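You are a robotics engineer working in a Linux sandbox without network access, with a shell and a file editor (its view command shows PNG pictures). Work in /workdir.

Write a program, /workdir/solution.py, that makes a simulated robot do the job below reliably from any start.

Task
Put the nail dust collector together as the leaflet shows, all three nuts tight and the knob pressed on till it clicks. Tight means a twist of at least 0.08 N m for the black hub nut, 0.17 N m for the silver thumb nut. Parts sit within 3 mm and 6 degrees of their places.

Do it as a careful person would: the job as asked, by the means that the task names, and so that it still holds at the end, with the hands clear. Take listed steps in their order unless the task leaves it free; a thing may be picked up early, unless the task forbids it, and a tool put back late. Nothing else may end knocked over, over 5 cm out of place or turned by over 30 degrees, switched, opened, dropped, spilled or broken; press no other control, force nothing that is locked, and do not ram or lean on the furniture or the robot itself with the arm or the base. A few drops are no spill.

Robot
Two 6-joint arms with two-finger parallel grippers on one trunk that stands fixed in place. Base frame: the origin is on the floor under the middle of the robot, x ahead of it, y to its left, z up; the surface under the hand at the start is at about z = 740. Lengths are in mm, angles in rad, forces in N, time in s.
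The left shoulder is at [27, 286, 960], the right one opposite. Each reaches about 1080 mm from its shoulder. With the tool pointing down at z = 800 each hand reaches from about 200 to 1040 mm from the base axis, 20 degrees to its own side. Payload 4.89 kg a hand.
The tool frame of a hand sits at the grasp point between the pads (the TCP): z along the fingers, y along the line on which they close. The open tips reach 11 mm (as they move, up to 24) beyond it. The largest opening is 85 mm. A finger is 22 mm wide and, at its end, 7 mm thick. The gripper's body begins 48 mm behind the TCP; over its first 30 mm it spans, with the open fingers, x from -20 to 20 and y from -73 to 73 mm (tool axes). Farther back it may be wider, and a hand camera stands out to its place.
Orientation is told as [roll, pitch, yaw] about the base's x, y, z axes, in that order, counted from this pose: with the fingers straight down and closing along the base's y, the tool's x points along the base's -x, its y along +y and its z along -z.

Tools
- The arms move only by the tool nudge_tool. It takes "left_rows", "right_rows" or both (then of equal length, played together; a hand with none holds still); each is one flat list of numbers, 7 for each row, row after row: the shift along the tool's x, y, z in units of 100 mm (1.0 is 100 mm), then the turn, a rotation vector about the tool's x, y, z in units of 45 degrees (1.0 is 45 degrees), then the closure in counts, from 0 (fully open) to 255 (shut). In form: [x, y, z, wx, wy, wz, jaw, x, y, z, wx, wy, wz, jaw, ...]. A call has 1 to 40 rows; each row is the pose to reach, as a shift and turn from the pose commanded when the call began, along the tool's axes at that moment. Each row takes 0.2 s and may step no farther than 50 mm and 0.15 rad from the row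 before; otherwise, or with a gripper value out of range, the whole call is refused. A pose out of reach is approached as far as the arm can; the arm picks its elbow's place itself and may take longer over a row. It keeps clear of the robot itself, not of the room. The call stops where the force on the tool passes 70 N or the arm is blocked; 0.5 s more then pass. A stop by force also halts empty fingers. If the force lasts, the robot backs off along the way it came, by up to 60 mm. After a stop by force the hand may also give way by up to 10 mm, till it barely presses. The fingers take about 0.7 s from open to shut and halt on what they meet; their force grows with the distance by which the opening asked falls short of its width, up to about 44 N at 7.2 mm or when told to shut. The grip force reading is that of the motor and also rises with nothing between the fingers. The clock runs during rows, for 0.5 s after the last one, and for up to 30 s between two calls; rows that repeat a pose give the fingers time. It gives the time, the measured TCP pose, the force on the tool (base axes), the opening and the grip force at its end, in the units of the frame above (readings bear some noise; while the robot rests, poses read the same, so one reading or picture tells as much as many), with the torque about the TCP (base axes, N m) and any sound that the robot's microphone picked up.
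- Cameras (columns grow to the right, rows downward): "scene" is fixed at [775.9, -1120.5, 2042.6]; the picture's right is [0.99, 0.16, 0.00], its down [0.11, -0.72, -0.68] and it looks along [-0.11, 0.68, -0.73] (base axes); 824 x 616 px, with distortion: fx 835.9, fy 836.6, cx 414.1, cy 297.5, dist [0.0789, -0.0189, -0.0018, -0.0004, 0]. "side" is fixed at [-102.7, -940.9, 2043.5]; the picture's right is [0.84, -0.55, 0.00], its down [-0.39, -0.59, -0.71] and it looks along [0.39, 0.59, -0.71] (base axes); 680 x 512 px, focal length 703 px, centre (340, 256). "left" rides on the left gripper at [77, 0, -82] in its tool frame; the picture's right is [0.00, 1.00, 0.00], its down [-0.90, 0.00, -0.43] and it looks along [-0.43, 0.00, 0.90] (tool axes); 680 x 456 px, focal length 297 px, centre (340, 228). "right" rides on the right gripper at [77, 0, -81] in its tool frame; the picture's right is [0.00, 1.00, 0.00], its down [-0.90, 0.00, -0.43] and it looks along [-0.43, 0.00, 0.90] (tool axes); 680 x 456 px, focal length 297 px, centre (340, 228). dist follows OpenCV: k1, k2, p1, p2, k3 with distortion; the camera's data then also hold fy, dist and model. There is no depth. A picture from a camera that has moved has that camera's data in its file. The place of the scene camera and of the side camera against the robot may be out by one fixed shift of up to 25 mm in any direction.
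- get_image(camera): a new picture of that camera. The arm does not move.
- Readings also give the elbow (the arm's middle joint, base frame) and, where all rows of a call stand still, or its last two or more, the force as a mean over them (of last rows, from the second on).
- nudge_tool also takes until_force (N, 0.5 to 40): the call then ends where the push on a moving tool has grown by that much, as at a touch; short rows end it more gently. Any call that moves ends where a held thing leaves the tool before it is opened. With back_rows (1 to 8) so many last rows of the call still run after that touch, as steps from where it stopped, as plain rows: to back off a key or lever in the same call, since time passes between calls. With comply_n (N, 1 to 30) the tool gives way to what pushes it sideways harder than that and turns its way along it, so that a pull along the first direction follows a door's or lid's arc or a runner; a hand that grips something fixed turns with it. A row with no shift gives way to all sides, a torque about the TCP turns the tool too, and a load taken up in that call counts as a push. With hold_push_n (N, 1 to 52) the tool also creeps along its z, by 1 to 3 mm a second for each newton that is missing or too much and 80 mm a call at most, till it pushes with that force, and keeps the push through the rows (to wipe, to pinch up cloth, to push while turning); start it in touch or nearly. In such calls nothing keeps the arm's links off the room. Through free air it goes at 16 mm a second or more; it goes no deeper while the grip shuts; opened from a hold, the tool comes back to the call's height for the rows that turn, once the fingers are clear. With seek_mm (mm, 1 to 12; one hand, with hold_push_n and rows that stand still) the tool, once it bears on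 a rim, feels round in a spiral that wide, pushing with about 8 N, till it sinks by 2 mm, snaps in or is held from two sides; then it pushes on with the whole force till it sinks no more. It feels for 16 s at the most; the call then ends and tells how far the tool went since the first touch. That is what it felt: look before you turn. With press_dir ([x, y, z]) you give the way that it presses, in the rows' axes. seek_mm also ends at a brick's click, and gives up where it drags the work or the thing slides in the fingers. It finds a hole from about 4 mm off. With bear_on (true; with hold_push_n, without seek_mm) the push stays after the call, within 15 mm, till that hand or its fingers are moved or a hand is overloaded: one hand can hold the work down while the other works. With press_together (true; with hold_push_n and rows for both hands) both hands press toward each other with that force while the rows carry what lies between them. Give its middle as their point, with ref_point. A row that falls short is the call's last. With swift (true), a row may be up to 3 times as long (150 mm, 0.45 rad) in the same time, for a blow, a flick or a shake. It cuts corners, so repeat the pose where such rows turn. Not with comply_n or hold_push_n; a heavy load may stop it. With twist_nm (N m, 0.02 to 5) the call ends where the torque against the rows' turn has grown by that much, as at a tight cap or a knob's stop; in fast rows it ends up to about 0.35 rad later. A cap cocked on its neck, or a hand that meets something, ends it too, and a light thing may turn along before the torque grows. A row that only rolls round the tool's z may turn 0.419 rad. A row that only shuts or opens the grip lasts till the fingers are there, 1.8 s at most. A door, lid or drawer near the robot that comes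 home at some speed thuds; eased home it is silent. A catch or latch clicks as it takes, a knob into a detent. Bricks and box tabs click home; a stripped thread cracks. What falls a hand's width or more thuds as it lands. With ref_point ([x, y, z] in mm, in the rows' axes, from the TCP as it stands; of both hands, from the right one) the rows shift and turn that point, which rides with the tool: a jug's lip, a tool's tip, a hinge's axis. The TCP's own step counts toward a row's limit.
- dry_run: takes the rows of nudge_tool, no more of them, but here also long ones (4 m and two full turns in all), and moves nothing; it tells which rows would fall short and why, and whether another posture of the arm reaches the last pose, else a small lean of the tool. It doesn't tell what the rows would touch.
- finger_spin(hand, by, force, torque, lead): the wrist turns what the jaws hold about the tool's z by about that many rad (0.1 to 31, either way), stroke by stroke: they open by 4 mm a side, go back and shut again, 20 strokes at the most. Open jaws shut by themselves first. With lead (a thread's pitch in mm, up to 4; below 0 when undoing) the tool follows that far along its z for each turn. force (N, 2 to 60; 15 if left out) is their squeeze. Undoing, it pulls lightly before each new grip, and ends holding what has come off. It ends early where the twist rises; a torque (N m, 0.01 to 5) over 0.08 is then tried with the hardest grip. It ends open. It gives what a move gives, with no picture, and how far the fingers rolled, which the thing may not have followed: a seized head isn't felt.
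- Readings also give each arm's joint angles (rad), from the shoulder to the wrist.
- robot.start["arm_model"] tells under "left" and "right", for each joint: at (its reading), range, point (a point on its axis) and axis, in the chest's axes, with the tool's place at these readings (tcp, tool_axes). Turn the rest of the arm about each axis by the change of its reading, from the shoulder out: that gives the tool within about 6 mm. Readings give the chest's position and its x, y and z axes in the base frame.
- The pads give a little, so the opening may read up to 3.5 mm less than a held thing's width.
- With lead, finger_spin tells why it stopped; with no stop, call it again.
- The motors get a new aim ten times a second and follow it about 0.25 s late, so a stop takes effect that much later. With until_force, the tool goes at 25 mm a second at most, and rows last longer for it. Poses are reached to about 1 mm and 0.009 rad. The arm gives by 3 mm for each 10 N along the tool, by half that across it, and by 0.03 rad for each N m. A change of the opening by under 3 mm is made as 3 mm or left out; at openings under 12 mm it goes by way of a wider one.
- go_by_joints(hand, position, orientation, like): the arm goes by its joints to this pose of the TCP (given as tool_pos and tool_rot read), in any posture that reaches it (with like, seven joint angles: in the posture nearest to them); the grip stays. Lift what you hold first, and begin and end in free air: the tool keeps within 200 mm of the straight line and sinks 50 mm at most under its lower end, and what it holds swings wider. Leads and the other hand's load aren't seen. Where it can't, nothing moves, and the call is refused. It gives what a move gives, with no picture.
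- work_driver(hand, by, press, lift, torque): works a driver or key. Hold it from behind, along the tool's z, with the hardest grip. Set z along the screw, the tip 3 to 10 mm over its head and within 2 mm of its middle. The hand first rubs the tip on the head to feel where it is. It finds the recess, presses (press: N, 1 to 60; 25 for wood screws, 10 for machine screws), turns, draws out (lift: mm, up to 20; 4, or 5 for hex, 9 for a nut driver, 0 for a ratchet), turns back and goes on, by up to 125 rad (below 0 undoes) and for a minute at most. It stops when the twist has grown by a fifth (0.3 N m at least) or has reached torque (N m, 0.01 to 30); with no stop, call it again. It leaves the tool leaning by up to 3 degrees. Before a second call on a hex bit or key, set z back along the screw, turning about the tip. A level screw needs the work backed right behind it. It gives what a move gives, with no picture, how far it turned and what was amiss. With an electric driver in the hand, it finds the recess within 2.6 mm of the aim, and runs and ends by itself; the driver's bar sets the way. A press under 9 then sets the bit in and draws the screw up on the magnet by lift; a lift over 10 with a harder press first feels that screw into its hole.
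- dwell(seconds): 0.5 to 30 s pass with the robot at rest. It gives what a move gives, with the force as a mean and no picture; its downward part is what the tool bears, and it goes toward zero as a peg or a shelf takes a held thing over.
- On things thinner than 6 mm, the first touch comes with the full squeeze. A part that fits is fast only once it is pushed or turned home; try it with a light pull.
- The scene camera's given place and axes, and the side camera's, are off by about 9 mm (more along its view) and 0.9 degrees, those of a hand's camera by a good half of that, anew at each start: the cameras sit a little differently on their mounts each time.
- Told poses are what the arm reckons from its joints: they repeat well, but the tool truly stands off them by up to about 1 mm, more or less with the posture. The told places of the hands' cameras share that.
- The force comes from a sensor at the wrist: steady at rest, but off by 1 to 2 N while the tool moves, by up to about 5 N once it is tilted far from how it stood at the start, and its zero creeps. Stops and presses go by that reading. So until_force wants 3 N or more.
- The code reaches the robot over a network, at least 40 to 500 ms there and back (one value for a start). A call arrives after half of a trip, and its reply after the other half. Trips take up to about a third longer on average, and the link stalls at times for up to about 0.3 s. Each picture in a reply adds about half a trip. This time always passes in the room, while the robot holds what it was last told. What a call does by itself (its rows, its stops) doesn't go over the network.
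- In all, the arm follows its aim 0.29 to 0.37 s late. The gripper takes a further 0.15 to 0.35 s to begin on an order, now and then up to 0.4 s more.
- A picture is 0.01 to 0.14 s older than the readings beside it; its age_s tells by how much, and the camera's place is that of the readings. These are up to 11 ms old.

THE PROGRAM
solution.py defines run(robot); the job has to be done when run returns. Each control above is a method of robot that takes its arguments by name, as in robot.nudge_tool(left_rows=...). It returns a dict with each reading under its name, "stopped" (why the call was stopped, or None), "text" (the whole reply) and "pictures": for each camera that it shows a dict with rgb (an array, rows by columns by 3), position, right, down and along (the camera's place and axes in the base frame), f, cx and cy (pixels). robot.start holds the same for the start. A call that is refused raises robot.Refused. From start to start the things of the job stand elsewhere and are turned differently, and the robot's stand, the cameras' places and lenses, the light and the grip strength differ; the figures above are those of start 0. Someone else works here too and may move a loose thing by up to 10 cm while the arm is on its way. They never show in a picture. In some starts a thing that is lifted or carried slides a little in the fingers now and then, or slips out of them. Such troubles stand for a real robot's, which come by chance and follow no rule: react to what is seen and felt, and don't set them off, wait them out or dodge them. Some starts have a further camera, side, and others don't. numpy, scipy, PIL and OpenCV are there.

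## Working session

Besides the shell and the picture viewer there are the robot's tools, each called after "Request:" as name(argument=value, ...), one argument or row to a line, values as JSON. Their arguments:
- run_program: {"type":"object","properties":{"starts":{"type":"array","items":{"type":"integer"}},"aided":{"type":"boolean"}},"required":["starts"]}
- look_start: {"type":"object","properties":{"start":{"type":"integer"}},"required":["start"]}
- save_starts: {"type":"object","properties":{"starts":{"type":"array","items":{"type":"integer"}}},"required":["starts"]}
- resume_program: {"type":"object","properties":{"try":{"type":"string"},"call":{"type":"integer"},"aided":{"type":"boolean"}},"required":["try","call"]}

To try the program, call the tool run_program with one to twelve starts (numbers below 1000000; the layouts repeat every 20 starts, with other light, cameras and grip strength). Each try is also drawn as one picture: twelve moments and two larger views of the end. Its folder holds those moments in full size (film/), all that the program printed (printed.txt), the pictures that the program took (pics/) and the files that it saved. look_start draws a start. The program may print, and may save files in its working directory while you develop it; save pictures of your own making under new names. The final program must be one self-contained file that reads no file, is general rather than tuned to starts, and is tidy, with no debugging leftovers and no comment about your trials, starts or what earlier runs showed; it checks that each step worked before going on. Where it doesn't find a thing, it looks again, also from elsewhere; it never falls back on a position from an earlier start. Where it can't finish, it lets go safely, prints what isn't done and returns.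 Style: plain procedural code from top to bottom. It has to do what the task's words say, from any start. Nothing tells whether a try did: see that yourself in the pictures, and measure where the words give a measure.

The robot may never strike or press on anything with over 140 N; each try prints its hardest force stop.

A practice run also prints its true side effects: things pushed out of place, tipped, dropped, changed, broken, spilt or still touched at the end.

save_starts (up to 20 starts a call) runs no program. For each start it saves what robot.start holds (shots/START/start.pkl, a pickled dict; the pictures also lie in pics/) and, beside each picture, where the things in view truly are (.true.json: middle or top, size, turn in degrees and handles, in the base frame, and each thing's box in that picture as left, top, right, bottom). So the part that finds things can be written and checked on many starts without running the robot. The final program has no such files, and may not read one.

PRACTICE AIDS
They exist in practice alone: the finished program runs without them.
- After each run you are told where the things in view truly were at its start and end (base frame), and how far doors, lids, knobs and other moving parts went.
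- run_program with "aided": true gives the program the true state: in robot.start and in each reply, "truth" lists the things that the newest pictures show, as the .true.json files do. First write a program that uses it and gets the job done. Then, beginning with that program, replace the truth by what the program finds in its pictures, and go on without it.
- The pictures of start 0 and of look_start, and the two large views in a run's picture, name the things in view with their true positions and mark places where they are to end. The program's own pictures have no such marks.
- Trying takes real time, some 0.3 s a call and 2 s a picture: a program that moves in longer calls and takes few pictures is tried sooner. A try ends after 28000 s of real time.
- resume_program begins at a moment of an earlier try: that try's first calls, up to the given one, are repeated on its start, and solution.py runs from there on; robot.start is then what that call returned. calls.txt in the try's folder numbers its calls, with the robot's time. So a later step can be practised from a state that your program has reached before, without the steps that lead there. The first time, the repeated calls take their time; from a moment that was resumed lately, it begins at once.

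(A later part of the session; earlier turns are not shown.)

Request:
run_program(
  starts=[200,201,202,203,204,205,206,207,208,209,210,211],
)

```text
start 200: the program ran to its end; ended at 833 s after 366 calls; force stops 0; side effects: none; picture: runs/015_start200/film.png
truly, at the start (base frame, mm): collector housing middle [646.0, 42.0, 784.0], turned -84.0 degrees; fan motor middle [527.0, -129.0, 768.0], turned -153.0 degrees; fan wheel middle [650.0, -150.0, 756.0], turned -90.0 degrees; pleated filter middle [722.0, 328.0, 758.0], turned -92.0 degrees; grille middle [566.0, 333.0, 757.0], turned -92.0 degrees; wrist pad middle [733.0, -165.0, 764.0], turned -90.0 degrees; black hub nut middle [528.0, -233.0, 754.0], turned 29.0 degrees; silver thumb nut middle [617.0, -274.0, 755.0], turned 148.0 degrees; silver thumb nut middle [653.0, -354.0, 747.0], turned 109.0 degrees; speed knob middle [561.0, -282.0, 756.0], turned -86.0 degrees; parts board middle [644.0, 331.0, 744.0], turned -92.0 degrees; parts board middle [630.0, -185.0, 744.0], turned -90.0 degrees; dust collector leaflet middle [924.0, 179.0, 873.0], turned -91.0 degrees
truly, at the end (base frame, mm): collector housing middle [646.0, 42.0, 784.0], turned -84.0 degrees; fan motor middle [673.0, 45.0, 768.0], turned -175.0 degrees; fan wheel middle [674.0, 45.0, 770.0], turned -21.0 degrees; pleated filter middle [673.0, 45.0, 804.0], turned -84.0 degrees; grille middle [673.0, 45.0, 823.0], turned -84.0 degrees; wrist pad middle [573.0, 59.0, 803.0], turned 96.0 degrees; black hub nut middle [673.0, 45.0, 785.0], turned 26.0 degrees; silver thumb nut middle [665.0, 123.0, 824.0], turned 135.0 degrees; silver thumb nut middle [681.0, -33.0, 824.0], turned 90.0 degrees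; speed knob middle [583.0, -31.0, 803.0], turned -80.0 degrees; purple towel middle [668.0, 564.0, 763.0], its own corners [[590.0, 628.0, 743.0], [662.0, 511.0, 742.0], [779.0, 507.0, 743.0], [634.0, 646.0, 751.0]], 25% lying open; parts board middle [644.0, 331.0, 744.0], turned -92.0 degrees; parts board middle [630.0, -185.0, 744.0], turned -90.0 degrees
motor: fitted
fan: fitted
hub nut: the fingers shut to 0.0 mm
hub nut: fitted
filter: fitted
grille: fitted
thumb nut: fitted
thumb nut: fitted
knob: fitted
pad: fitted
The dust collector is put together.

start 201: the program ran to its end; ended at 781 s after 371 calls; force stops 0; side effects: none; picture: runs/015_start201/film.png
truly, at the start (base frame, mm): collector housing middle [726.0, 46.0, 784.0], turned -88.0 degrees; fan motor middle [645.0, -123.0, 768.0], turned -90.0 degrees; fan wheel middle [750.0, -150.0, 756.0], turned -90.0 degrees; pleated filter middle [840.0, 360.0, 758.0], turned -96.0 degrees; grille middle [625.0, 328.0, 757.0], turned -30.0 degrees; wrist pad middle [833.0, -165.0, 764.0], turned -90.0 degrees; black hub nut middle [660.0, -170.0, 754.0], turned 79.0 degrees; silver thumb nut middle [700.0, -266.0, 755.0], turned 75.0 degrees; silver thumb nut middle [748.0, -347.0, 747.0], turned -94.0 degrees; speed knob middle [643.0, -303.0, 748.0], turned 42.0 degrees; parts board middle [759.0, 298.0, 744.0], turned -90.0 degrees; parts board middle [730.0, -185.0, 744.0], turned -90.0 degrees
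truly, at the end (base frame, mm): collector housing middle [726.0, 45.0, 784.0], turned -88.0 degrees; fan motor middle [753.0, 46.0, 768.0], turned 1.0 degrees; fan wheel middle [753.0, 46.0, 770.0], turned -117.0 degrees; pleated filter middle [753.0, 46.0, 804.0], turned -88.0 degrees; grille middle [753.0, 47.0, 823.0], turned -88.0 degrees; wrist pad middle [655.0, 68.0, 803.0], turned -88.0 degrees; black hub nut middle [753.0, 46.0, 785.0], turned 83.0 degrees; silver thumb nut middle [755.0, -32.0, 824.0], turned 65.0 degrees; silver thumb nut middle [750.0, 124.0, 824.0], turned -104.0 degrees; speed knob middle [658.0, -23.0, 803.0], turned -46.0 degrees; purple towel middle [768.0, 564.0, 763.0], its own corners [[690.0, 628.0, 743.0], [762.0, 511.0, 742.0], [879.0, 507.0, 743.0], [734.0, 646.0, 751.0]], 25% lying open; parts board middle [759.0, 298.0, 744.0], turned -90.0 degrees
motor: fitted
fan: fitted
hub nut: fitted
filter: fitted
grille: it slipped out of the fingers
grille: fitted
thumb nut: fitted
thumb nut: fitted
knob: fitted
pad: fitted
The dust collector is put together.

start 202: the program ran to its end; ended at 750 s after 356 calls; force stops 0; side effects: none; picture: runs/015_start202/film.png
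truly, at the start (base frame, mm): collector housing middle [654.0, 105.0, 784.0], turned 163.0 degrees; fan motor middle [595.0, -73.0, 768.0], turned -90.0 degrees; fan wheel middle [700.0, -100.0, 756.0], turned -90.0 degrees; pleated filter middle [788.0, 345.0, 758.0], turned -90.0 degrees; grille middle [632.0, 345.0, 757.0], turned -90.0 degrees; wrist pad middle [783.0, -115.0, 764.0], turned -90.0 degrees; black hub nut middle [612.0, -124.0, 754.0], turned -29.0 degrees; silver thumb nut middle [671.0, -188.0, 755.0], turned 48.0 degrees; silver thumb nut middle [712.0, -303.0, 747.0], turned 159.0 degrees; speed knob middle [582.0, -186.0, 756.0], turned -166.0 degrees; parts board middle [710.0, 345.0, 744.0], turned -90.0 degrees; parts board middle [680.0, -135.0, 744.0], turned -90.0 degrees; purple towel middle [718.0, 614.0, 763.0], its own corners [[640.0, 678.0, 743.0], [712.0, 561.0, 742.0], [829.0, 557.0, 743.0], [683.0, 696.0, 751.0]], 25% lying open; dust collector leaflet middle [980.0, 105.0, 873.0], turned -90.0 degrees
truly, at the end (base frame, mm): collector housing middle [653.0, 105.0, 784.0], turned 163.0 degrees; fan motor middle [645.0, 79.0, 768.0], turned -108.0 degrees; fan wheel middle [645.0, 79.0, 770.0], turned -118.0 degrees; pleated filter middle [646.0, 79.0, 804.0], turned -17.0 degrees; grille middle [646.0, 80.0, 823.0], turned -17.0 degrees; wrist pad middle [697.0, 166.0, 803.0], turned -17.0 degrees; black hub nut middle [645.0, 79.0, 785.0], turned -34.0 degrees; silver thumb nut middle [720.0, 56.0, 824.0], turned 35.0 degrees; silver thumb nut middle [571.0, 102.0, 824.0], turned 149.0 degrees; speed knob middle [610.0, 191.0, 803.0], turned -93.0 degrees; purple towel middle [718.0, 614.0, 763.0], its own corners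 [[640.0, 678.0, 743.0], [712.0, 561.0, 742.0], [829.0, 557.0, 743.0], [683.0, 696.0, 751.0]], 25% lying open; parts board middle [710.0, 345.0, 744.0], turned -90.0 degrees
motor: fitted
fan: fitted
hub nut: fitted
filter: fitted
grille: fitted
thumb nut: fitted
thumb nut: fitted
knob: fitted
pad: fitted
The dust collector is put together.

start 203: the program ran to its end; ended at 808 s after 368 calls; force stops 0; side effects: none; picture: runs/015_start203/film.png
truly, at the start (base frame, mm): collector housing middle [670.0, -4.0, 784.0], turned 4.0 degrees; fan motor middle [597.0, -184.0, 768.0], turned 101.0 degrees; fan wheel middle [700.0, -200.0, 756.0], turned -90.0 degrees; pleated filter middle [787.0, 268.0, 758.0], turned -89.0 degrees; grille middle [623.0, 286.0, 757.0], turned -100.0 degrees; wrist pad middle [783.0, -215.0, 764.0], turned -90.0 degrees; black hub nut middle [595.0, -240.0, 754.0], turned 90.0 degrees; silver thumb nut middle [660.0, -327.0, 755.0], turned -141.0 degrees; silver thumb nut middle [697.0, -388.0, 747.0], turned -138.0 degrees; speed knob middle [582.0, -285.0, 756.0], turned 96.0 degrees; parts board middle [680.0, -235.0, 744.0], turned -90.0 degrees; parts board middle [709.0, 267.0, 744.0], turned -89.0 degrees
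truly, at the end (base frame, mm): collector housing middle [670.0, -5.0, 784.0], turned 4.0 degrees; fan motor middle [668.0, 22.0, 768.0], turned 92.0 degrees; fan wheel middle [668.0, 22.0, 770.0], turned -153.0 degrees; pleated filter middle [668.0, 22.0, 804.0], turned -176.0 degrees; grille middle [669.0, 22.0, 823.0], turned -176.0 degrees; wrist pad middle [650.0, -76.0, 803.0], turned -176.0 degrees; black hub nut middle [668.0, 22.0, 785.0], turned 99.0 degrees; silver thumb nut middle [590.0, 17.0, 824.0], turned -154.0 degrees; silver thumb nut middle [746.0, 28.0, 824.0], turned 152.0 degrees; speed knob middle [740.0, -70.0, 803.0], turned 10.0 degrees; purple towel middle [718.0, 514.0, 763.0], its own corners [[640.0, 578.0, 743.0], [712.0, 461.0, 742.0], [829.0, 457.0, 743.0], [684.0, 596.0, 751.0]], 25% lying open; parts board middle [709.0, 267.0, 744.0], turned -89.0 degrees; parts board middle [680.0, -235.0, 744.0], turned -90.0 degrees
motor: fitted
fan: fitted
hub nut: fitted
filter: fitted
grille: fitted
thumb nut: fitted
thumb nut: the fingers shut to 0.0 mm
thumb nut: fitted
knob: fitted
pad: fitted
The dust collector is put together.

start 204: the program ran to its end; ended at 1504 s after 637 calls; force stops 0; side effects: none; picture: runs/015_start204/film.png
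truly, at the start (base frame, mm): collector housing middle [699.0, 156.0, 784.0], turned -101.0 degrees; fan motor middle [617.0, -80.0, 768.0], turned -58.0 degrees; fan wheel middle [750.0, -50.0, 756.0], turned -90.0 degrees; pleated filter middle [838.0, 395.0, 758.0], turned -90.0 degrees; grille middle [632.0, 408.0, 757.0], turned -134.0 degrees; wrist pad middle [871.0, -75.0, 763.0], turned -113.0 degrees; black hub nut middle [625.0, -151.0, 754.0], turned -158.0 degrees; silver thumb nut middle [722.0, -170.0, 755.0], turned -43.0 degrees; silver thumb nut middle [799.0, -168.0, 755.0], turned 11.0 degrees; speed knob middle [633.0, -205.0, 748.0], turned 66.0 degrees; parts board middle [730.0, -85.0, 744.0], turned -90.0 degrees; parts board middle [760.0, 395.0, 744.0], turned -90.0 degrees
truly, at the end (base frame, mm): collector housing middle [698.0, 155.0, 784.0], turned -101.0 degrees; fan motor middle [725.0, 150.0, 768.0], turned -102.0 degrees; fan wheel middle [725.0, 150.0, 770.0], turned -21.0 degrees; pleated filter middle [725.0, 151.0, 804.0], turned -101.0 degrees; grille middle [725.0, 151.0, 823.0], turned -101.0 degrees; wrist pad middle [634.0, 193.0, 803.0], turned -101.0 degrees; black hub nut middle [725.0, 150.0, 785.0], turned -157.0 degrees; silver thumb nut middle [740.0, 227.0, 824.0], turned -59.0 degrees; silver thumb nut middle [710.0, 74.0, 824.0], turned -78.0 degrees; speed knob middle [617.0, 104.0, 803.0], turned -35.0 degrees; parts board middle [760.0, 395.0, 744.0], turned -90.0 degrees; purple towel middle [768.0, 664.0, 763.0], its own corners [[690.0, 728.0, 743.0], [762.0, 611.0, 742.0], [879.0, 607.0, 743.0], [734.0, 746.0, 751.0]], 25% lying open
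motor: fitted
fan: fitted
hub nut: fitted
filter: it slipped out of the fingers
filter: fitted
grille: fitted
thumb nut: it slipped out of the fingers
thumb nut: fitted
thumb nut: it slipped out of the fingers
thumb nut: fitted
knob: fitted
pad: it slipped out of the fingers
pad: the pad is not seen in its place
pad: the pad is not seen in its place
pad: the pad is not seen in its place
pad: the pad is not seen in its place
pad: the pad is not seen in its place
pad: the pad is not seen in its place
pad: the pad is not seen in its place
pad: the pad is not seen in its place
pad: the pad is not seen in its place
pad: the pad is not seen in its place
pad: the pad is not seen in its place
pad: the pad is not seen in its place
pad: the pad is not seen in its place
Stopped: the pad could not be fitted: the pad is not seen in its place.  Not done: pad

start 205: the program ran to its end; ended at 1062 s after 424 calls; force stops 0; side effects: none; picture: runs/015_start205/film.png
truly, at the start (base frame, mm): collector housing middle [631.0, 61.0, 784.0], turned -11.0 degrees; fan motor middle [522.0, -117.0, 768.0], turned -90.0 degrees; fan wheel middle [650.0, -150.0, 756.0], turned -90.0 degrees; pleated filter middle [734.0, 302.0, 758.0], turned -91.0 degrees; grille middle [519.0, 325.0, 757.0], turned -39.0 degrees; wrist pad middle [733.0, -165.0, 764.0], turned -90.0 degrees; black hub nut middle [547.0, -304.0, 751.0], turned -5.0 degrees; silver thumb nut middle [605.0, -253.0, 755.0], turned 90.0 degrees; silver thumb nut middle [737.0, -345.0, 747.0], turned -127.0 degrees; speed knob middle [615.0, -298.0, 753.0], turned 77.0 degrees; parts board middle [656.0, 304.0, 744.0], turned -91.0 degrees; parts board middle [630.0, -185.0, 744.0], turned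 -90.0 degrees; dust collector leaflet middle [916.0, -48.0, 873.0], turned -89.0 degrees
truly, at the end (base frame, mm): collector housing middle [631.0, 61.0, 784.0], turned -11.0 degrees; fan motor middle [636.0, 87.0, 768.0], turned -102.0 degrees; fan wheel middle [636.0, 87.0, 770.0], turned -140.0 degrees; pleated filter middle [637.0, 88.0, 804.0], turned -11.0 degrees; grille middle [636.0, 88.0, 823.0], turned -11.0 degrees; wrist pad middle [594.0, -4.0, 803.0], turned -11.0 degrees; black hub nut middle [636.0, 87.0, 785.0], turned -69.0 degrees; silver thumb nut middle [712.0, 73.0, 824.0], turned 99.0 degrees; silver thumb nut middle [559.0, 102.0, 824.0], turned -141.0 degrees; speed knob middle [682.0, -20.0, 803.0], turned -116.0 degrees; purple towel middle [668.0, 564.0, 763.0], its own corners [[590.0, 628.0, 743.0], [662.0, 511.0, 742.0], [779.0, 507.0, 743.0], [633.0, 646.0, 751.0]], 25% lying open; parts board middle [656.0, 304.0, 744.0], turned -91.0 degrees; parts board middle [630.0, -185.0, 744.0], turned -90.0 degrees
motor: fitted
fan: fitted
hub nut: fitted
filter: fitted
grille: fitted
thumb nut: fitted
thumb nut: fitted
knob: fitted
pad: fitted
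The dust collector is put together.

start 206: the program ran to its end; ended at 863 s after 408 calls; force stops 0; side effects: none; picture: runs/015_start206/film.png
truly, at the start (base frame, mm): collector housing middle [694.0, -41.0, 784.0], turned -85.0 degrees; fan motor middle [645.0, -223.0, 768.0], turned -90.0 degrees; fan wheel middle [732.0, -247.0, 756.0], turned -177.0 degrees; pleated filter middle [827.0, 205.0, 758.0], turned -88.0 degrees; grille middle [648.0, 168.0, 757.0], turned 178.0 degrees; wrist pad middle [835.0, -224.0, 764.0], turned -86.0 degrees; black hub nut middle [620.0, -306.0, 754.0], turned -135.0 degrees; silver thumb nut middle [705.0, -353.0, 755.0], turned 90.0 degrees; silver thumb nut middle [778.0, -357.0, 755.0], turned 57.0 degrees; speed knob middle [645.0, -353.0, 756.0], turned 90.0 degrees; parts board middle [749.0, 202.0, 744.0], turned -88.0 degrees; parts board middle [730.0, -285.0, 744.0], turned -90.0 degrees
truly, at the end (base frame, mm): collector housing middle [694.0, -41.0, 784.0], turned -85.0 degrees; fan motor middle [721.0, -38.0, 768.0], turned -86.0 degrees; fan wheel middle [721.0, -39.0, 770.0], turned -103.0 degrees; pleated filter middle [722.0, -38.0, 804.0], turned -85.0 degrees; grille middle [721.0, -38.0, 823.0], turned 95.0 degrees; wrist pad middle [622.0, -24.0, 803.0], turned -85.0 degrees; black hub nut middle [721.0, -38.0, 785.0], turned -129.0 degrees; silver thumb nut middle [714.0, 40.0, 824.0], turned 79.0 degrees; silver thumb nut middle [728.0, -116.0, 824.0], turned 38.0 degrees; speed knob middle [631.0, -113.0, 803.0], turned 95.0 degrees; purple towel middle [768.0, 464.0, 763.0], its own corners [[690.0, 528.0, 743.0], [762.0, 411.0, 742.0], [879.0, 407.0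, 743.0], [734.0, 546.0, 751.0]], 25% lying open; parts board middle [730.0, -285.0, 744.0], turned -90.0 degrees; parts board middle [749.0, 202.0, 744.0], turned -88.0 degrees
motor: fitted
fan: fitted
hub nut: fitted
filter: fitted
grille: fitted
thumb nut: fitted
thumb nut: fitted
knob: fitted
pad: the pad is not seen in its place
pad: fitted
The dust collector is put together.

start 207: the program ran to its end; ended at 871 s after 357 calls; force stops 0; side effects: none; picture: runs/015_start207/film.png
truly, at the start (base frame, mm): collector housing middle [737.0, 171.0, 784.0], turned -86.0 degrees; fan motor middle [577.0, -53.0, 768.0], turned -57.0 degrees; fan wheel middle [692.0, -49.0, 756.0], turned -79.0 degrees; pleated filter middle [777.0, 404.0, 758.0], turned -87.0 degrees; grille middle [569.0, 432.0, 757.0], turned 165.0 degrees; wrist pad middle [803.0, -164.0, 764.0], turned 82.0 degrees; black hub nut middle [597.0, -108.0, 754.0], turned 101.0 degrees; silver thumb nut middle [668.0, -158.0, 755.0], turned 101.0 degrees; silver thumb nut middle [741.0, -169.0, 755.0], turned 112.0 degrees; speed knob middle [574.0, -203.0, 756.0], turned 104.0 degrees; parts board middle [699.0, 400.0, 744.0], turned -87.0 degrees; parts board middle [679.0, -86.0, 744.0], turned -79.0 degrees
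truly, at the end (base frame, mm): collector housing middle [737.0, 171.0, 784.0], turned -86.0 degrees; fan motor middle [763.0, 173.0, 768.0], turned -88.0 degrees; fan wheel middle [763.0, 172.0, 770.0], turned -149.0 degrees; pleated filter middle [764.0, 172.0, 804.0], turned -86.0 degrees; grille middle [764.0, 173.0, 823.0], turned 94.0 degrees; wrist pad middle [664.0, 190.0, 803.0], turned -86.0 degrees; black hub nut middle [763.0, 173.0, 785.0], turned 69.0 degrees; silver thumb nut middle [758.0, 250.0, 824.0], turned 95.0 degrees; silver thumb nut middle [768.0, 95.0, 824.0], turned 70.0 degrees; speed knob middle [671.0, 101.0, 803.0], turned 107.0 degrees; parts board middle [699.0, 400.0, 744.0], turned -87.0 degrees; purple towel middle [718.0, 664.0, 763.0], its own corners [[640.0, 728.0, 743.0], [712.0, 611.0, 742.0], [829.0, 607.0, 743.0], [684.0, 746.0, 751.0]], 25% lying open
motor: fitted
fan: fitted
hub nut: fitted
filter: fitted
grille: fitted
thumb nut: fitted
thumb nut: fitted
knob: fitted
pad: fitted
The dust collector is put together.

start 208: the program ran to its end; ended at 1030 s after 477 calls; force stops 0; side effects: none; picture: runs/015_start208/film.png
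truly, at the start (base frame, mm): collector housing middle [645.0, 61.0, 784.0], turned 177.0 degrees; fan motor middle [653.0, -179.0, 768.0], turned 175.0 degrees; fan wheel middle [751.0, -158.0, 756.0], turned -89.0 degrees; pleated filter middle [841.0, 314.0, 758.0], turned 83.0 degrees; grille middle [621.0, 319.0, 757.0], turned -81.0 degrees; wrist pad middle [874.0, -153.0, 763.0], turned -63.0 degrees; black hub nut middle [634.0, -307.0, 750.0], turned -156.0 degrees; silver thumb nut middle [707.0, -262.0, 755.0], turned 91.0 degrees; silver thumb nut middle [840.0, -273.0, 755.0], turned 137.0 degrees; speed knob middle [618.0, -243.0, 756.0], turned -118.0 degrees; parts board middle [731.0, -193.0, 744.0], turned -89.0 degrees; parts board middle [760.0, 295.0, 744.0], turned -90.0 degrees
truly, at the end (base frame, mm): collector housing middle [645.0, 61.0, 784.0], turned 177.0 degrees; fan motor middle [643.0, 34.0, 768.0], turned 176.0 degrees; fan wheel middle [643.0, 33.0, 770.0], turned -175.0 degrees; pleated filter middle [643.0, 34.0, 804.0], turned 177.0 degrees; grille middle [644.0, 35.0, 823.0], turned -3.0 degrees; wrist pad middle [632.0, -437.0, 756.0], turned 0.0 degrees; black hub nut middle [643.0, 34.0, 785.0], turned 121.0 degrees; silver thumb nut middle [721.0, 29.0, 824.0], turned 79.0 degrees; silver thumb nut middle [565.0, 38.0, 824.0], turned 126.0 degrees; speed knob middle [583.0, 134.0, 803.0], turned -32.0 degrees; purple towel middle [768.0, 564.0, 763.0], its own corners [[690.0, 628.0, 743.0], [762.0, 511.0, 742.0], [879.0, 507.0, 743.0], [733.0, 646.0, 751.0]], 25% lying open; parts board middle [760.0, 295.0, 744.0], turned -90.0 degrees
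motor: fitted
fan: fitted
hub nut: fitted
filter: it slipped out of the fingers
filter: fitted
grille: fitted
thumb nut: fitted
thumb nut: fitted
knob: fitted
pad: it slipped out of the fingers
Stopped: the pad was not found.  Not done: pad

start 209: the program ran to its end; ended at 909 s after 362 calls; force stops 0; side effects: none; picture: runs/015_start209/film.png
truly, at the start (base frame, mm): collector housing middle [684.0, -1.0, 784.0], turned 101.0 degrees; fan motor middle [611.0, -170.0, 768.0], turned -96.0 degrees; fan wheel middle [700.0, -200.0, 756.0], turned -90.0 degrees; pleated filter middle [786.0, 257.0, 758.0], turned -91.0 degrees; grille middle [599.0, 293.0, 757.0], turned -115.0 degrees; wrist pad middle [783.0, -215.0, 764.0], turned -90.0 degrees; black hub nut middle [595.0, -240.0, 754.0], turned 90.0 degrees; silver thumb nut middle [681.0, -291.0, 755.0], turned 96.0 degrees; silver thumb nut middle [782.0, -316.0, 755.0], turned -149.0 degrees; speed knob middle [602.0, -324.0, 756.0], turned 76.0 degrees; parts board middle [708.0, 258.0, 744.0], turned -91.0 degrees; parts board middle [680.0, -235.0, 744.0], turned -90.0 degrees; purple towel middle [718.0, 514.0, 763.0], its own corners [[640.0, 578.0, 743.0], [712.0, 461.0, 742.0], [829.0, 457.0, 743.0], [684.0, 596.0, 751.0]], 25% lying open; dust collector leaflet middle [987.0, 20.0, 873.0], turned -88.0 degrees
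truly, at the end (base frame, mm): collector housing middle [682.0, 0.0, 784.0], turned 101.0 degrees; fan motor middle [656.0, -5.0, 768.0], turned -80.0 degrees; fan wheel middle [656.0, -5.0, 770.0], turned -142.0 degrees; pleated filter middle [656.0, -5.0, 804.0], turned -79.0 degrees; grille middle [656.0, -5.0, 823.0], turned -79.0 degrees; wrist pad middle [756.0, -10.0, 803.0], turned 100.0 degrees; black hub nut middle [656.0, -5.0, 785.0], turned 95.0 degrees; silver thumb nut middle [670.0, -82.0, 824.0], turned 85.0 degrees; silver thumb nut middle [641.0, 71.0, 824.0], turned -154.0 degrees; speed knob middle [739.0, 78.0, 803.0], turned 87.0 degrees; purple towel middle [718.0, 514.0, 763.0], its own corners [[640.0, 578.0, 743.0], [712.0, 461.0, 742.0], [829.0, 457.0, 743.0], [684.0, 596.0, 751.0]], 25% lying open; parts board middle [680.0, -235.0, 744.0], turned -90.0 degrees; parts board middle [708.0, 258.0, 744.0], turned -91.0 degrees
motor: fitted
fan: it slipped out of the fingers
fan: fitted
hub nut: fitted
filter: fitted
grille: fitted
thumb nut: fitted
thumb nut: fitted
knob: fitted
pad: fitted
The dust collector is put together.

start 210: the program ran to its end; ended at 794 s after 385 calls; force stops 0; side effects: none; picture: runs/015_start210/film.png
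truly, at the start (base frame, mm): collector housing middle [652.0, 67.0, 784.0], turned -91.0 degrees; fan motor middle [595.0, -123.0, 768.0], turned -90.0 degrees; fan wheel middle [700.0, -150.0, 756.0], turned -90.0 degrees; pleated filter middle [788.0, 295.0, 758.0], turned -90.0 degrees; grille middle [599.0, 324.0, 757.0], turned 116.0 degrees; wrist pad middle [823.0, -120.0, 763.0], turned 62.0 degrees; black hub nut middle [567.0, -213.0, 754.0], turned 57.0 degrees; silver thumb nut middle [655.0, -253.0, 755.0], turned 90.0 degrees; silver thumb nut middle [753.0, -242.0, 755.0], turned -120.0 degrees; speed knob middle [616.0, -171.0, 756.0], turned -88.0 degrees; parts board middle [710.0, 295.0, 744.0], turned -90.0 degrees; parts board middle [680.0, -185.0, 744.0], turned -90.0 degrees
truly, at the end (base frame, mm): collector housing middle [652.0, 66.0, 784.0], turned -92.0 degrees; fan motor middle [679.0, 66.0, 768.0], turned -3.0 degrees; fan wheel middle [679.0, 65.0, 770.0], turned -118.0 degrees; pleated filter middle [680.0, 65.0, 804.0], turned -91.0 degrees; grille middle [680.0, 65.0, 823.0], turned 89.0 degrees; wrist pad middle [581.0, 92.0, 803.0], turned 88.0 degrees; black hub nut middle [679.0, 66.0, 785.0], turned 59.0 degrees; silver thumb nut middle [677.0, -12.0, 824.0], turned 73.0 degrees; silver thumb nut middle [681.0, 143.0, 824.0], turned -130.0 degrees; speed knob middle [580.0, 2.0, 803.0], turned -76.0 degrees; purple towel middle [718.0, 564.0, 763.0], its own corners [[640.0, 628.0, 743.0], [712.0, 511.0, 742.0], [829.0, 507.0, 743.0], [684.0, 646.0, 751.0]], 25% lying open; parts board middle [710.0, 295.0, 744.0], turned -90.0 degrees; parts board middle [680.0, -185.0, 744.0], turned -90.0 degrees
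motor: fitted
fan: fitted
hub nut: fitted
filter: fitted
grille: fitted
thumb nut: fitted
thumb nut: the fingers shut to 0.0 mm
thumb nut: fitted
knob: it slipped out of the fingers
knob: fitted
pad: fitted
The dust collector is put together.

start 211: the program ran to its end; ended at 865 s after 381 calls; force stops 0; side effects: none; picture: runs/015_start211/film.png
truly, at the start (base frame, mm): collector housing middle [599.0, 38.0, 784.0], turned -94.0 degrees; fan motor middle [545.0, -123.0, 768.0], turned -90.0 degrees; fan wheel middle [650.0, -150.0, 756.0], turned -90.0 degrees; pleated filter middle [729.0, 277.0, 758.0], turned -89.0 degrees; grille middle [517.0, 298.0, 757.0], turned 88.0 degrees; wrist pad middle [733.0, -165.0, 764.0], turned -90.0 degrees; black hub nut middle [614.0, -303.0, 751.0], turned -6.0 degrees; silver thumb nut middle [600.0, -243.0, 755.0], turned 44.0 degrees; silver thumb nut middle [693.0, -272.0, 755.0], turned 43.0 degrees; speed knob middle [536.0, -186.0, 756.0], turned -91.0 degrees; parts board middle [651.0, 276.0, 744.0], turned -89.0 degrees; parts board middle [630.0, -185.0, 744.0], turned -90.0 degrees; dust collector leaflet middle [936.0, 64.0, 873.0], turned -90.0 degrees; purple towel middle [668.0, 564.0, 763.0], its own corners [[590.0, 628.0, 743.0], [662.0, 511.0, 742.0], [779.0, 507.0, 743.0], [633.0, 646.0, 751.0]], 25% lying open
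truly, at the end (base frame, mm): collector housing middle [599.0, 39.0, 784.0], turned -93.0 degrees; fan motor middle [626.0, 37.0, 768.0], turned -95.0 degrees; fan wheel middle [626.0, 37.0, 770.0], turned -140.0 degrees; pleated filter middle [626.0, 36.0, 804.0], turned -94.0 degrees; grille middle [627.0, 36.0, 823.0], turned 87.0 degrees; wrist pad middle [529.0, 67.0, 803.0], turned 87.0 degrees; black hub nut middle [626.0, 37.0, 785.0], turned -106.0 degrees; silver thumb nut middle [621.0, -41.0, 824.0], turned 27.0 degrees; silver thumb nut middle [631.0, 115.0, 824.0], turned 19.0 degrees; speed knob middle [525.0, -23.0, 803.0], turned -94.0 degrees; purple towel middle [668.0, 564.0, 763.0], its own corners [[590.0, 628.0, 743.0], [662.0, 511.0, 742.0], [779.0, 507.0, 743.0], [633.0, 646.0, 751.0]], 25% lying open; parts board middle [651.0, 276.0, 744.0], turned -89.0 degrees; parts board middle [630.0, -185.0, 744.0], turned -90.0 degrees
motor: fitted
fan: fitted
hub nut: fitted
filter: fitted
grille: fitted
thumb nut: fitted
thumb nut: fitted
knob: fitted
pad: fitted
The dust collector is put together.
```

```bash
cd /workdir; ls runs/015_start208 runs/015_start208/pics | head -30; ls runs/015_start208/pics | wc -l; tail -60 runs/015_start208/calls.txt | cut -c1-220; cat dev/z_log.py; cat dev/build.sh dev/final.sh
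```

```text
runs/015_start208:
calls.txt
film
film.png
pics
printed.txt
solution.py

runs/015_start208/pics:
000_left.json
000_left.png
000_right.json
000_right.png
000_scene.json
000_scene.png
000_side.json
000_side.png
003_left.json
003_left.png
007_right.json
007_right.png
011_left.json
011_left.png
014_left.json
014_left.png
016_left.json
016_left.png
019_left.json
019_left.png
023_right.json
272
418 924.9 s nudge_tool
419 925.1 s get_image
420 931.0 s nudge_tool
421 931.2 s get_image
422 935.6 s nudge_tool
423 935.8 s get_image
424 938.1 s nudge_tool
425 938.3 s get_image
426 941.4 s nudge_tool
427 941.6 s get_image
428 945.3 s nudge_tool
429 947.7 s nudge_tool
430 947.9 s get_image
431 950.4 s nudge_tool
432 950.6 s get_image
433 952.6 s nudge_tool
434 952.8 s get_image
435 955.9 s nudge_tool
436 956.1 s get_image
437 960.2 s nudge_tool
438 960.4 s get_image
439 965.8 s nudge_tool
440 967.6 s nudge_tool
441 967.8 s get_image
442 970.5 s nudge_tool
443 970.6 s get_image
444 973.1 s nudge_tool
445 974.9 s nudge_tool
446 975.1 s get_image
447 977.6 s nudge_tool
448 977.9 s get_image
449 981.5 s nudge_tool
450 984.8 s nudge_tool
451 985.0 s get_image
452 987.4 s nudge_tool
453 987.6 s get_image
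454 990.6 s nudge_tool
455 990.8 s get_image
456 994.5 s nudge_tool
457 996.9 s nudge_tool
458 997.1 s get_image
459 999.4 s nudge_tool
460 999.6 s get_image
461 1001.8 s nudge_tool
462 1002.0 s get_image
463 1005.1 s nudge_tool
464 1005.3 s get_image
465 1009.5 s nudge_tool
466 1009.7 s get_image
467 1015.2 s nudge_tool
468 1017.0 s nudge_tool
469 1017.2 s get_image
470 1020.5 s nudge_tool
471 1020.6 s get_image
472 1023.1 s nudge_tool
473 1024.9 s nudge_tool
474 1025.1 s get_image
475 1027.6 s nudge_tool
476 1027.8 s get_image
477 1029.8 s nudge_tool


# ---- dev logging
import pickle, time, os, traceback, builtins
np.set_printoptions(precision=2, suppress=True, linewidth=220, legacy='1.25')
DEV = Record(n=0, t0=time.time(), cap=1900)
_log = open('log.txt', 'w')
def note(*a): builtins.print(*a, file=_log, flush=True)
def print(*a): note('PRINT', *a); builtins.print(f"#{DEV.n} t{job.reply['clock']:.0f}", *a)
def show(T):
    return f"{T[:3,3]} yaw {np.degrees(yaw_of(T)):.1f} tilt {np.degrees(np.arccos(np.clip(T[2,2],-1,1))):.1f}"
def trace(what, T, s): note(what, show(T), f'{s:.2f}')
def state():
    j = {k: v for k, v in vars(job).items() if k in ('table', 'housing', 'shaft', 'emptied', 'left_at', 'heard', 'misses', 'dead_ends')}
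    j['taken'] = [(s.part.name, tuple(s.place)) for s in job.taken]; j['surveys'] = {k: v.n for k, v in job.surveys.items()}
    j['held'] = job.held and dict(vars(job.held), part=job.held.part.name, views=[v.n for v in job.held.views])
    return dict(job=j, arms={h: dict(vars(a)) for h, a in arms.items()})
_send = send
def send(control, **arguments):
    if job.reply['clock'] > DEV.cap: raise TimeoutError('dev time cap')
    r = _send(control, **arguments); DEV.n += 1
    h = 'left' if 'left_rows' in arguments else 'right'
    opts = ' '.join(f'{k}={v}' if not k.endswith('_rows') else f'{len(v)//7}r' for k, v in arguments.items())
    known = ('clock', 'left_', 'right_', 'left joints', 'right joints', 'chest ')
    extra = [l for l in r['text'].split('\n') if not l.startswith(known)]
    T = tool_pose(h); e = T[:3, 3] - arms[h].aim[:3, 3]
    note(f"  #{DEV.n} t{r['clock']} {h[0]} {opts} p{T[:3,3].round(1)} y{np.degrees(yaw_of(T)):.0f} e{e.round(1)} F{r[h+'_ft_force']} Mz{r[h+'_wrist_torque'][2]} g{r[h+'_finger_gap']}/{r[h+'_finger_force']}", *extra)
    return r
NAMES = {'fan motor': 'motor', 'fan wheel': 'fan', 'black hub nut': 'hub nut', 'pleated filter': 'filter', 'grille': 'grille', 'silver thumb nut': 'thumb nut', 'speed knob': 'knob', 'wrist pad': 'pad', 'collector housing': 'housing'}
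DEV.part = 'housing'
def truth_of(r):
    t = r.get('truth') or []
    return t.get('things', []) if isinstance(t, dict) else t
def look(hand):
    r = job.robot.get_image(camera=hand); shot = r['pictures'][hand]; gap = float(reading(hand, 'finger_gap'))
    v = make_view(hand, shot, gap); DEV.n += 1; v.n = DEV.n
    ok, png = cv2.imencode('.png', np.asarray(shot['rgb'])[:, :, ::-1], [cv2.IMWRITE_PNG_COMPRESSION, 1])
    pickle.dump(dict(hand=hand, shot=dict(shot, rgb=png), gap=gap, truth=r.get('truth'), **state()), open(f'v{DEV.n:03d}.pkl', 'wb'))
    tr = [t for t in truth_of(r) if NAMES.get(t['name']) == DEV.part]
    note(f"  #{DEV.n} look {hand}", *[f"TRUE {t['centre']} yaw {t['yaw']} tilt {t['tilt']}" for t in tr])
    return v
_fit_part = fit_part
def fit_part(seats):
    DEV.part = seats[0].part.name
    note('STEP', seats[0].part.name, DEV.n); pickle.dump(state(), open(f's{DEV.n:03d}.pkl', 'wb')); return _fit_part(seats)
_run = run
def run(robot):
    try: _run(robot)
    except Exception: note(traceback.format_exc()); print(' | '.join(traceback.format_exc().strip().split('\n')[-4:])[-300:])
    print('real', round(time.time() - DEV.t0), 'cpu', round(time.process_time()))
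#!/bin/bash
cd /workdir; cat dev/a_core.py dev/b_find.py dev/c_look.py dev/d_handle.py dev/z_log.py $@ > solution.py; python3 -c "import ast;ast.parse(open('solution.py').read())"; wc -l solution.py
#!/bin/bash
# the program without the practice log
cd /workdir; cat dev/a_core.py dev/b_find.py dev/c_look.py dev/d_handle.py | grep -v "trace(" > solution.py
python3 -c "import ast;ast.parse(open('solution.py').read())" && wc -l solution.py
```

View /workdir/runs/015_start208/film.png

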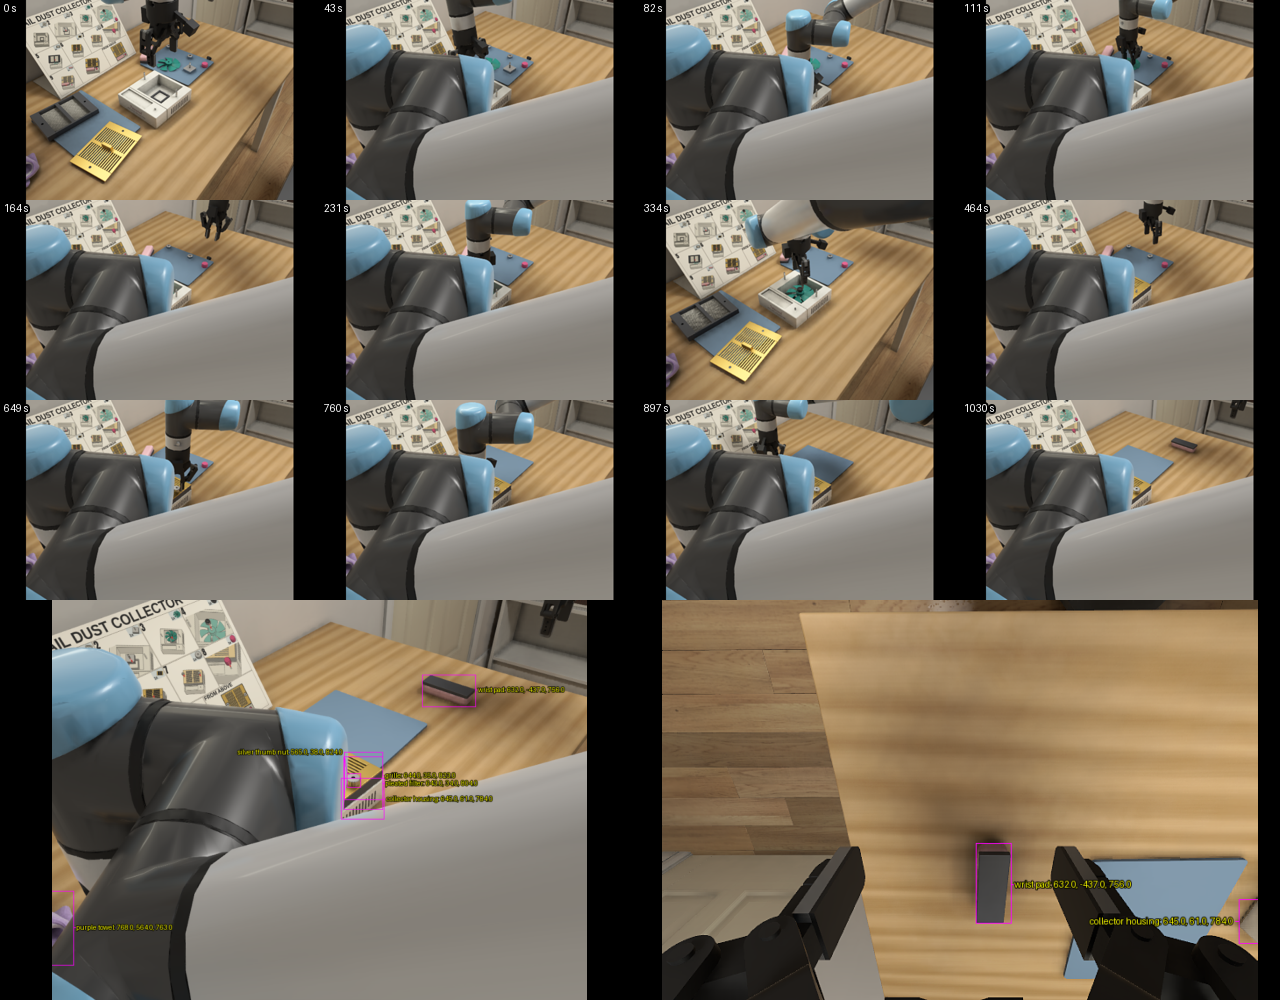

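View /workdir/runs/015_start204/film.png

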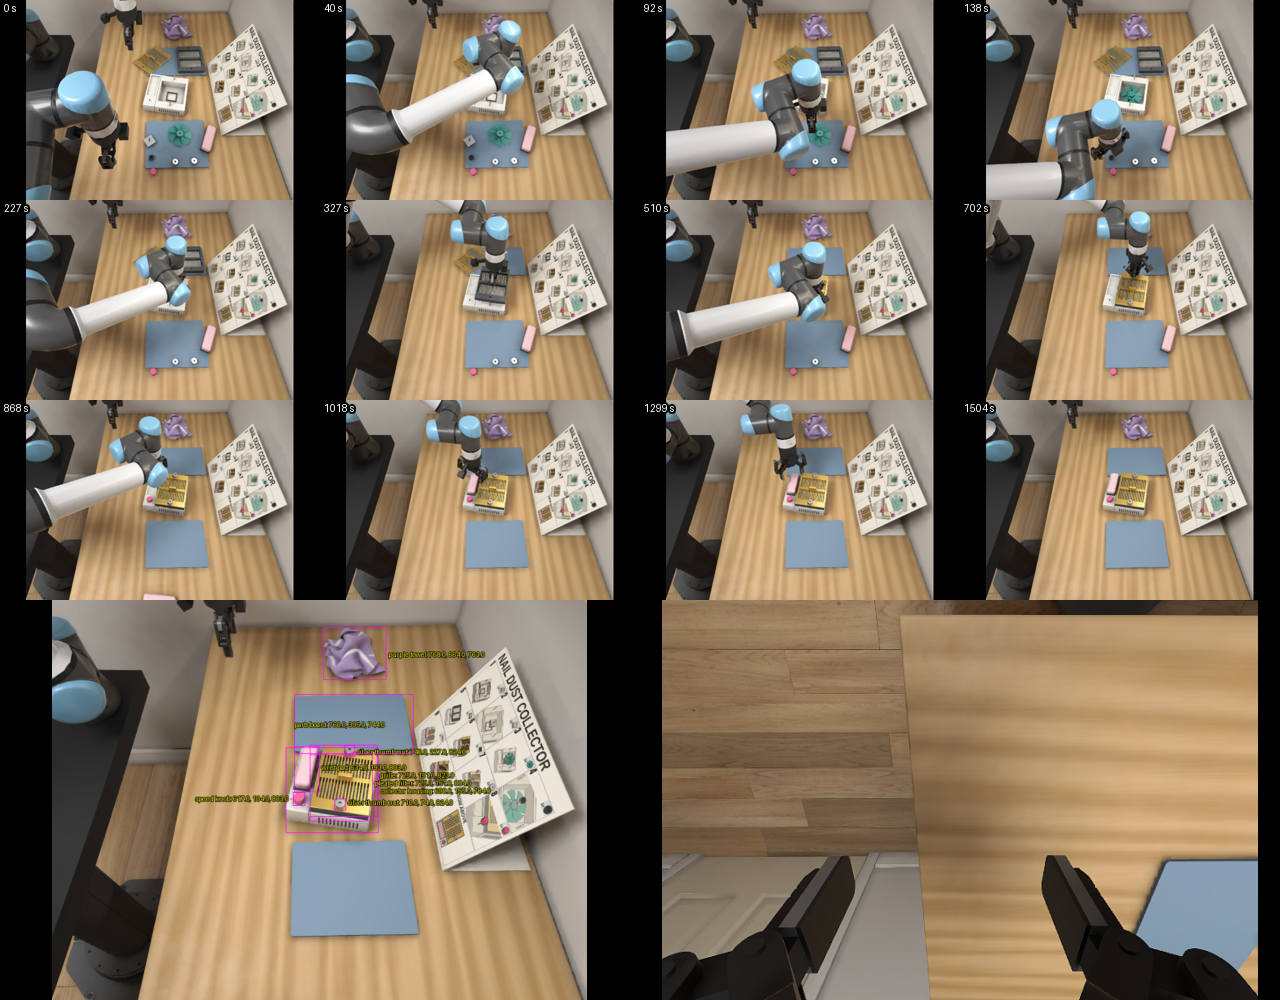

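```bash
cd /workdir; cat runs/015_start208/printed.txt; ls runs/015_start208/film; ls runs/015_start208/pics/*.png | tail -75 | xargs -n1 basename | tr '\n' ' '; cat dev/mont.py | head -40; cat runs/015_start208/pics/$(ls runs/015_start208/pics | grep json | tail -1)
```

```text
motor: fitted
fan: fitted
hub nut: fitted
filter: it slipped out of the fingers
filter: fitted
grille: fitted
thumb nut: fitted
thumb nut: fitted
knob: fitted
pad: it slipped out of the fingers
Stopped: the pad was not found.  Not done: pad
00_0s.png
01_43s.png
02_82s.png
03_111s.png
04_164s.png
05_231s.png
06_334s.png
07_464s.png
08_649s.png
09_760s.png
10_897s.png
11_1030s.png
238_left.png 240_left.png 242_left.png 246_left.png 251_left.png 258_left.png 260_left.png 263_right.png 266_right.png 268_right.png 272_right.png 276_right.png 316_right.png 318_right.png 320_right.png 322_right.png 324_right.png 329_right.png 333_right.png 368_right.png 371_right.png 373_right.png 375_right.png 377_right.png 381_right.png 385_right.png 388_right.png 406_right.png 408_right.png 410_right.png 412_right.png 414_right.png 416_right.png 419_right.png 421_right.png 423_right.png 427_right.png 435_right.png 437_right.png 439_right.png 442_right.png 444_right.png 446_right.png 448_right.png 450_right.png 452_right.png 457_right.png 467_right.png 469_right.png 471_right.png 473_right.png 475_right.png 477_right.png 479_right.png 483_left.png 485_left.png 487_left.png 489_left.png 491_left.png 494_right.png 496_right.png 499_left.png 501_left.png 504_right.png 506_right.png 508_right.png 512_left.png 514_left.png 516_left.png 518_left.png 520_left.png 523_right.png 525_right.png 528_left.png 530_left.png import cv2,sys,numpy as np
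def mont(files,out,cols=2,scale=1.0,rot=False,crop=None):
    ims=[]
    for f in files:
        im=cv2.imread(f) if isinstance(f,str) else f
        if crop: im=im[crop[1]:crop[3],crop[0]:crop[2]]
        if rot: im=im[::-1,::-1]
        im=cv2.resize(im,None,fx=scale,fy=scale,interpolation=cv2.INTER_CUBIC if scale>1 else cv2.INTER_AREA)
        if isinstance(f,str): cv2.putText(im,f.split('/')[-1],(5,16),0,0.5,(0,0,255),1)
        ims.append(im)
    H=max(i.shape[0] for i in ims); W=max(i.shape[1] for i in ims)
    ims=[cv2.copyMakeBorder(i,0,H-i.shape[0],0,W-i.shape[1],0) for i in ims]
    while len(ims)%cols: ims.append(ims[0]*0)
    cv2.imwrite(out,np.vstack([np.hstack(ims[i:i+cols]) for i in range(0,len(ims),cols)]))
if __name__=='__main__':
    mont(sys.argv[4:],sys.argv[1],int(sys.argv[2]),float(sys.argv[3]))
{"position": [556.4, 480.6, 1092.0], "right": [0.0033, 1.0, -0.0028], "down": [0.9564, -0.0023, 0.292], "along": [0.292, -0.0037, -0.9564], "f": 297.3, "cx": 340.0, "cy": 228.0, "age_s": 0.05}
```

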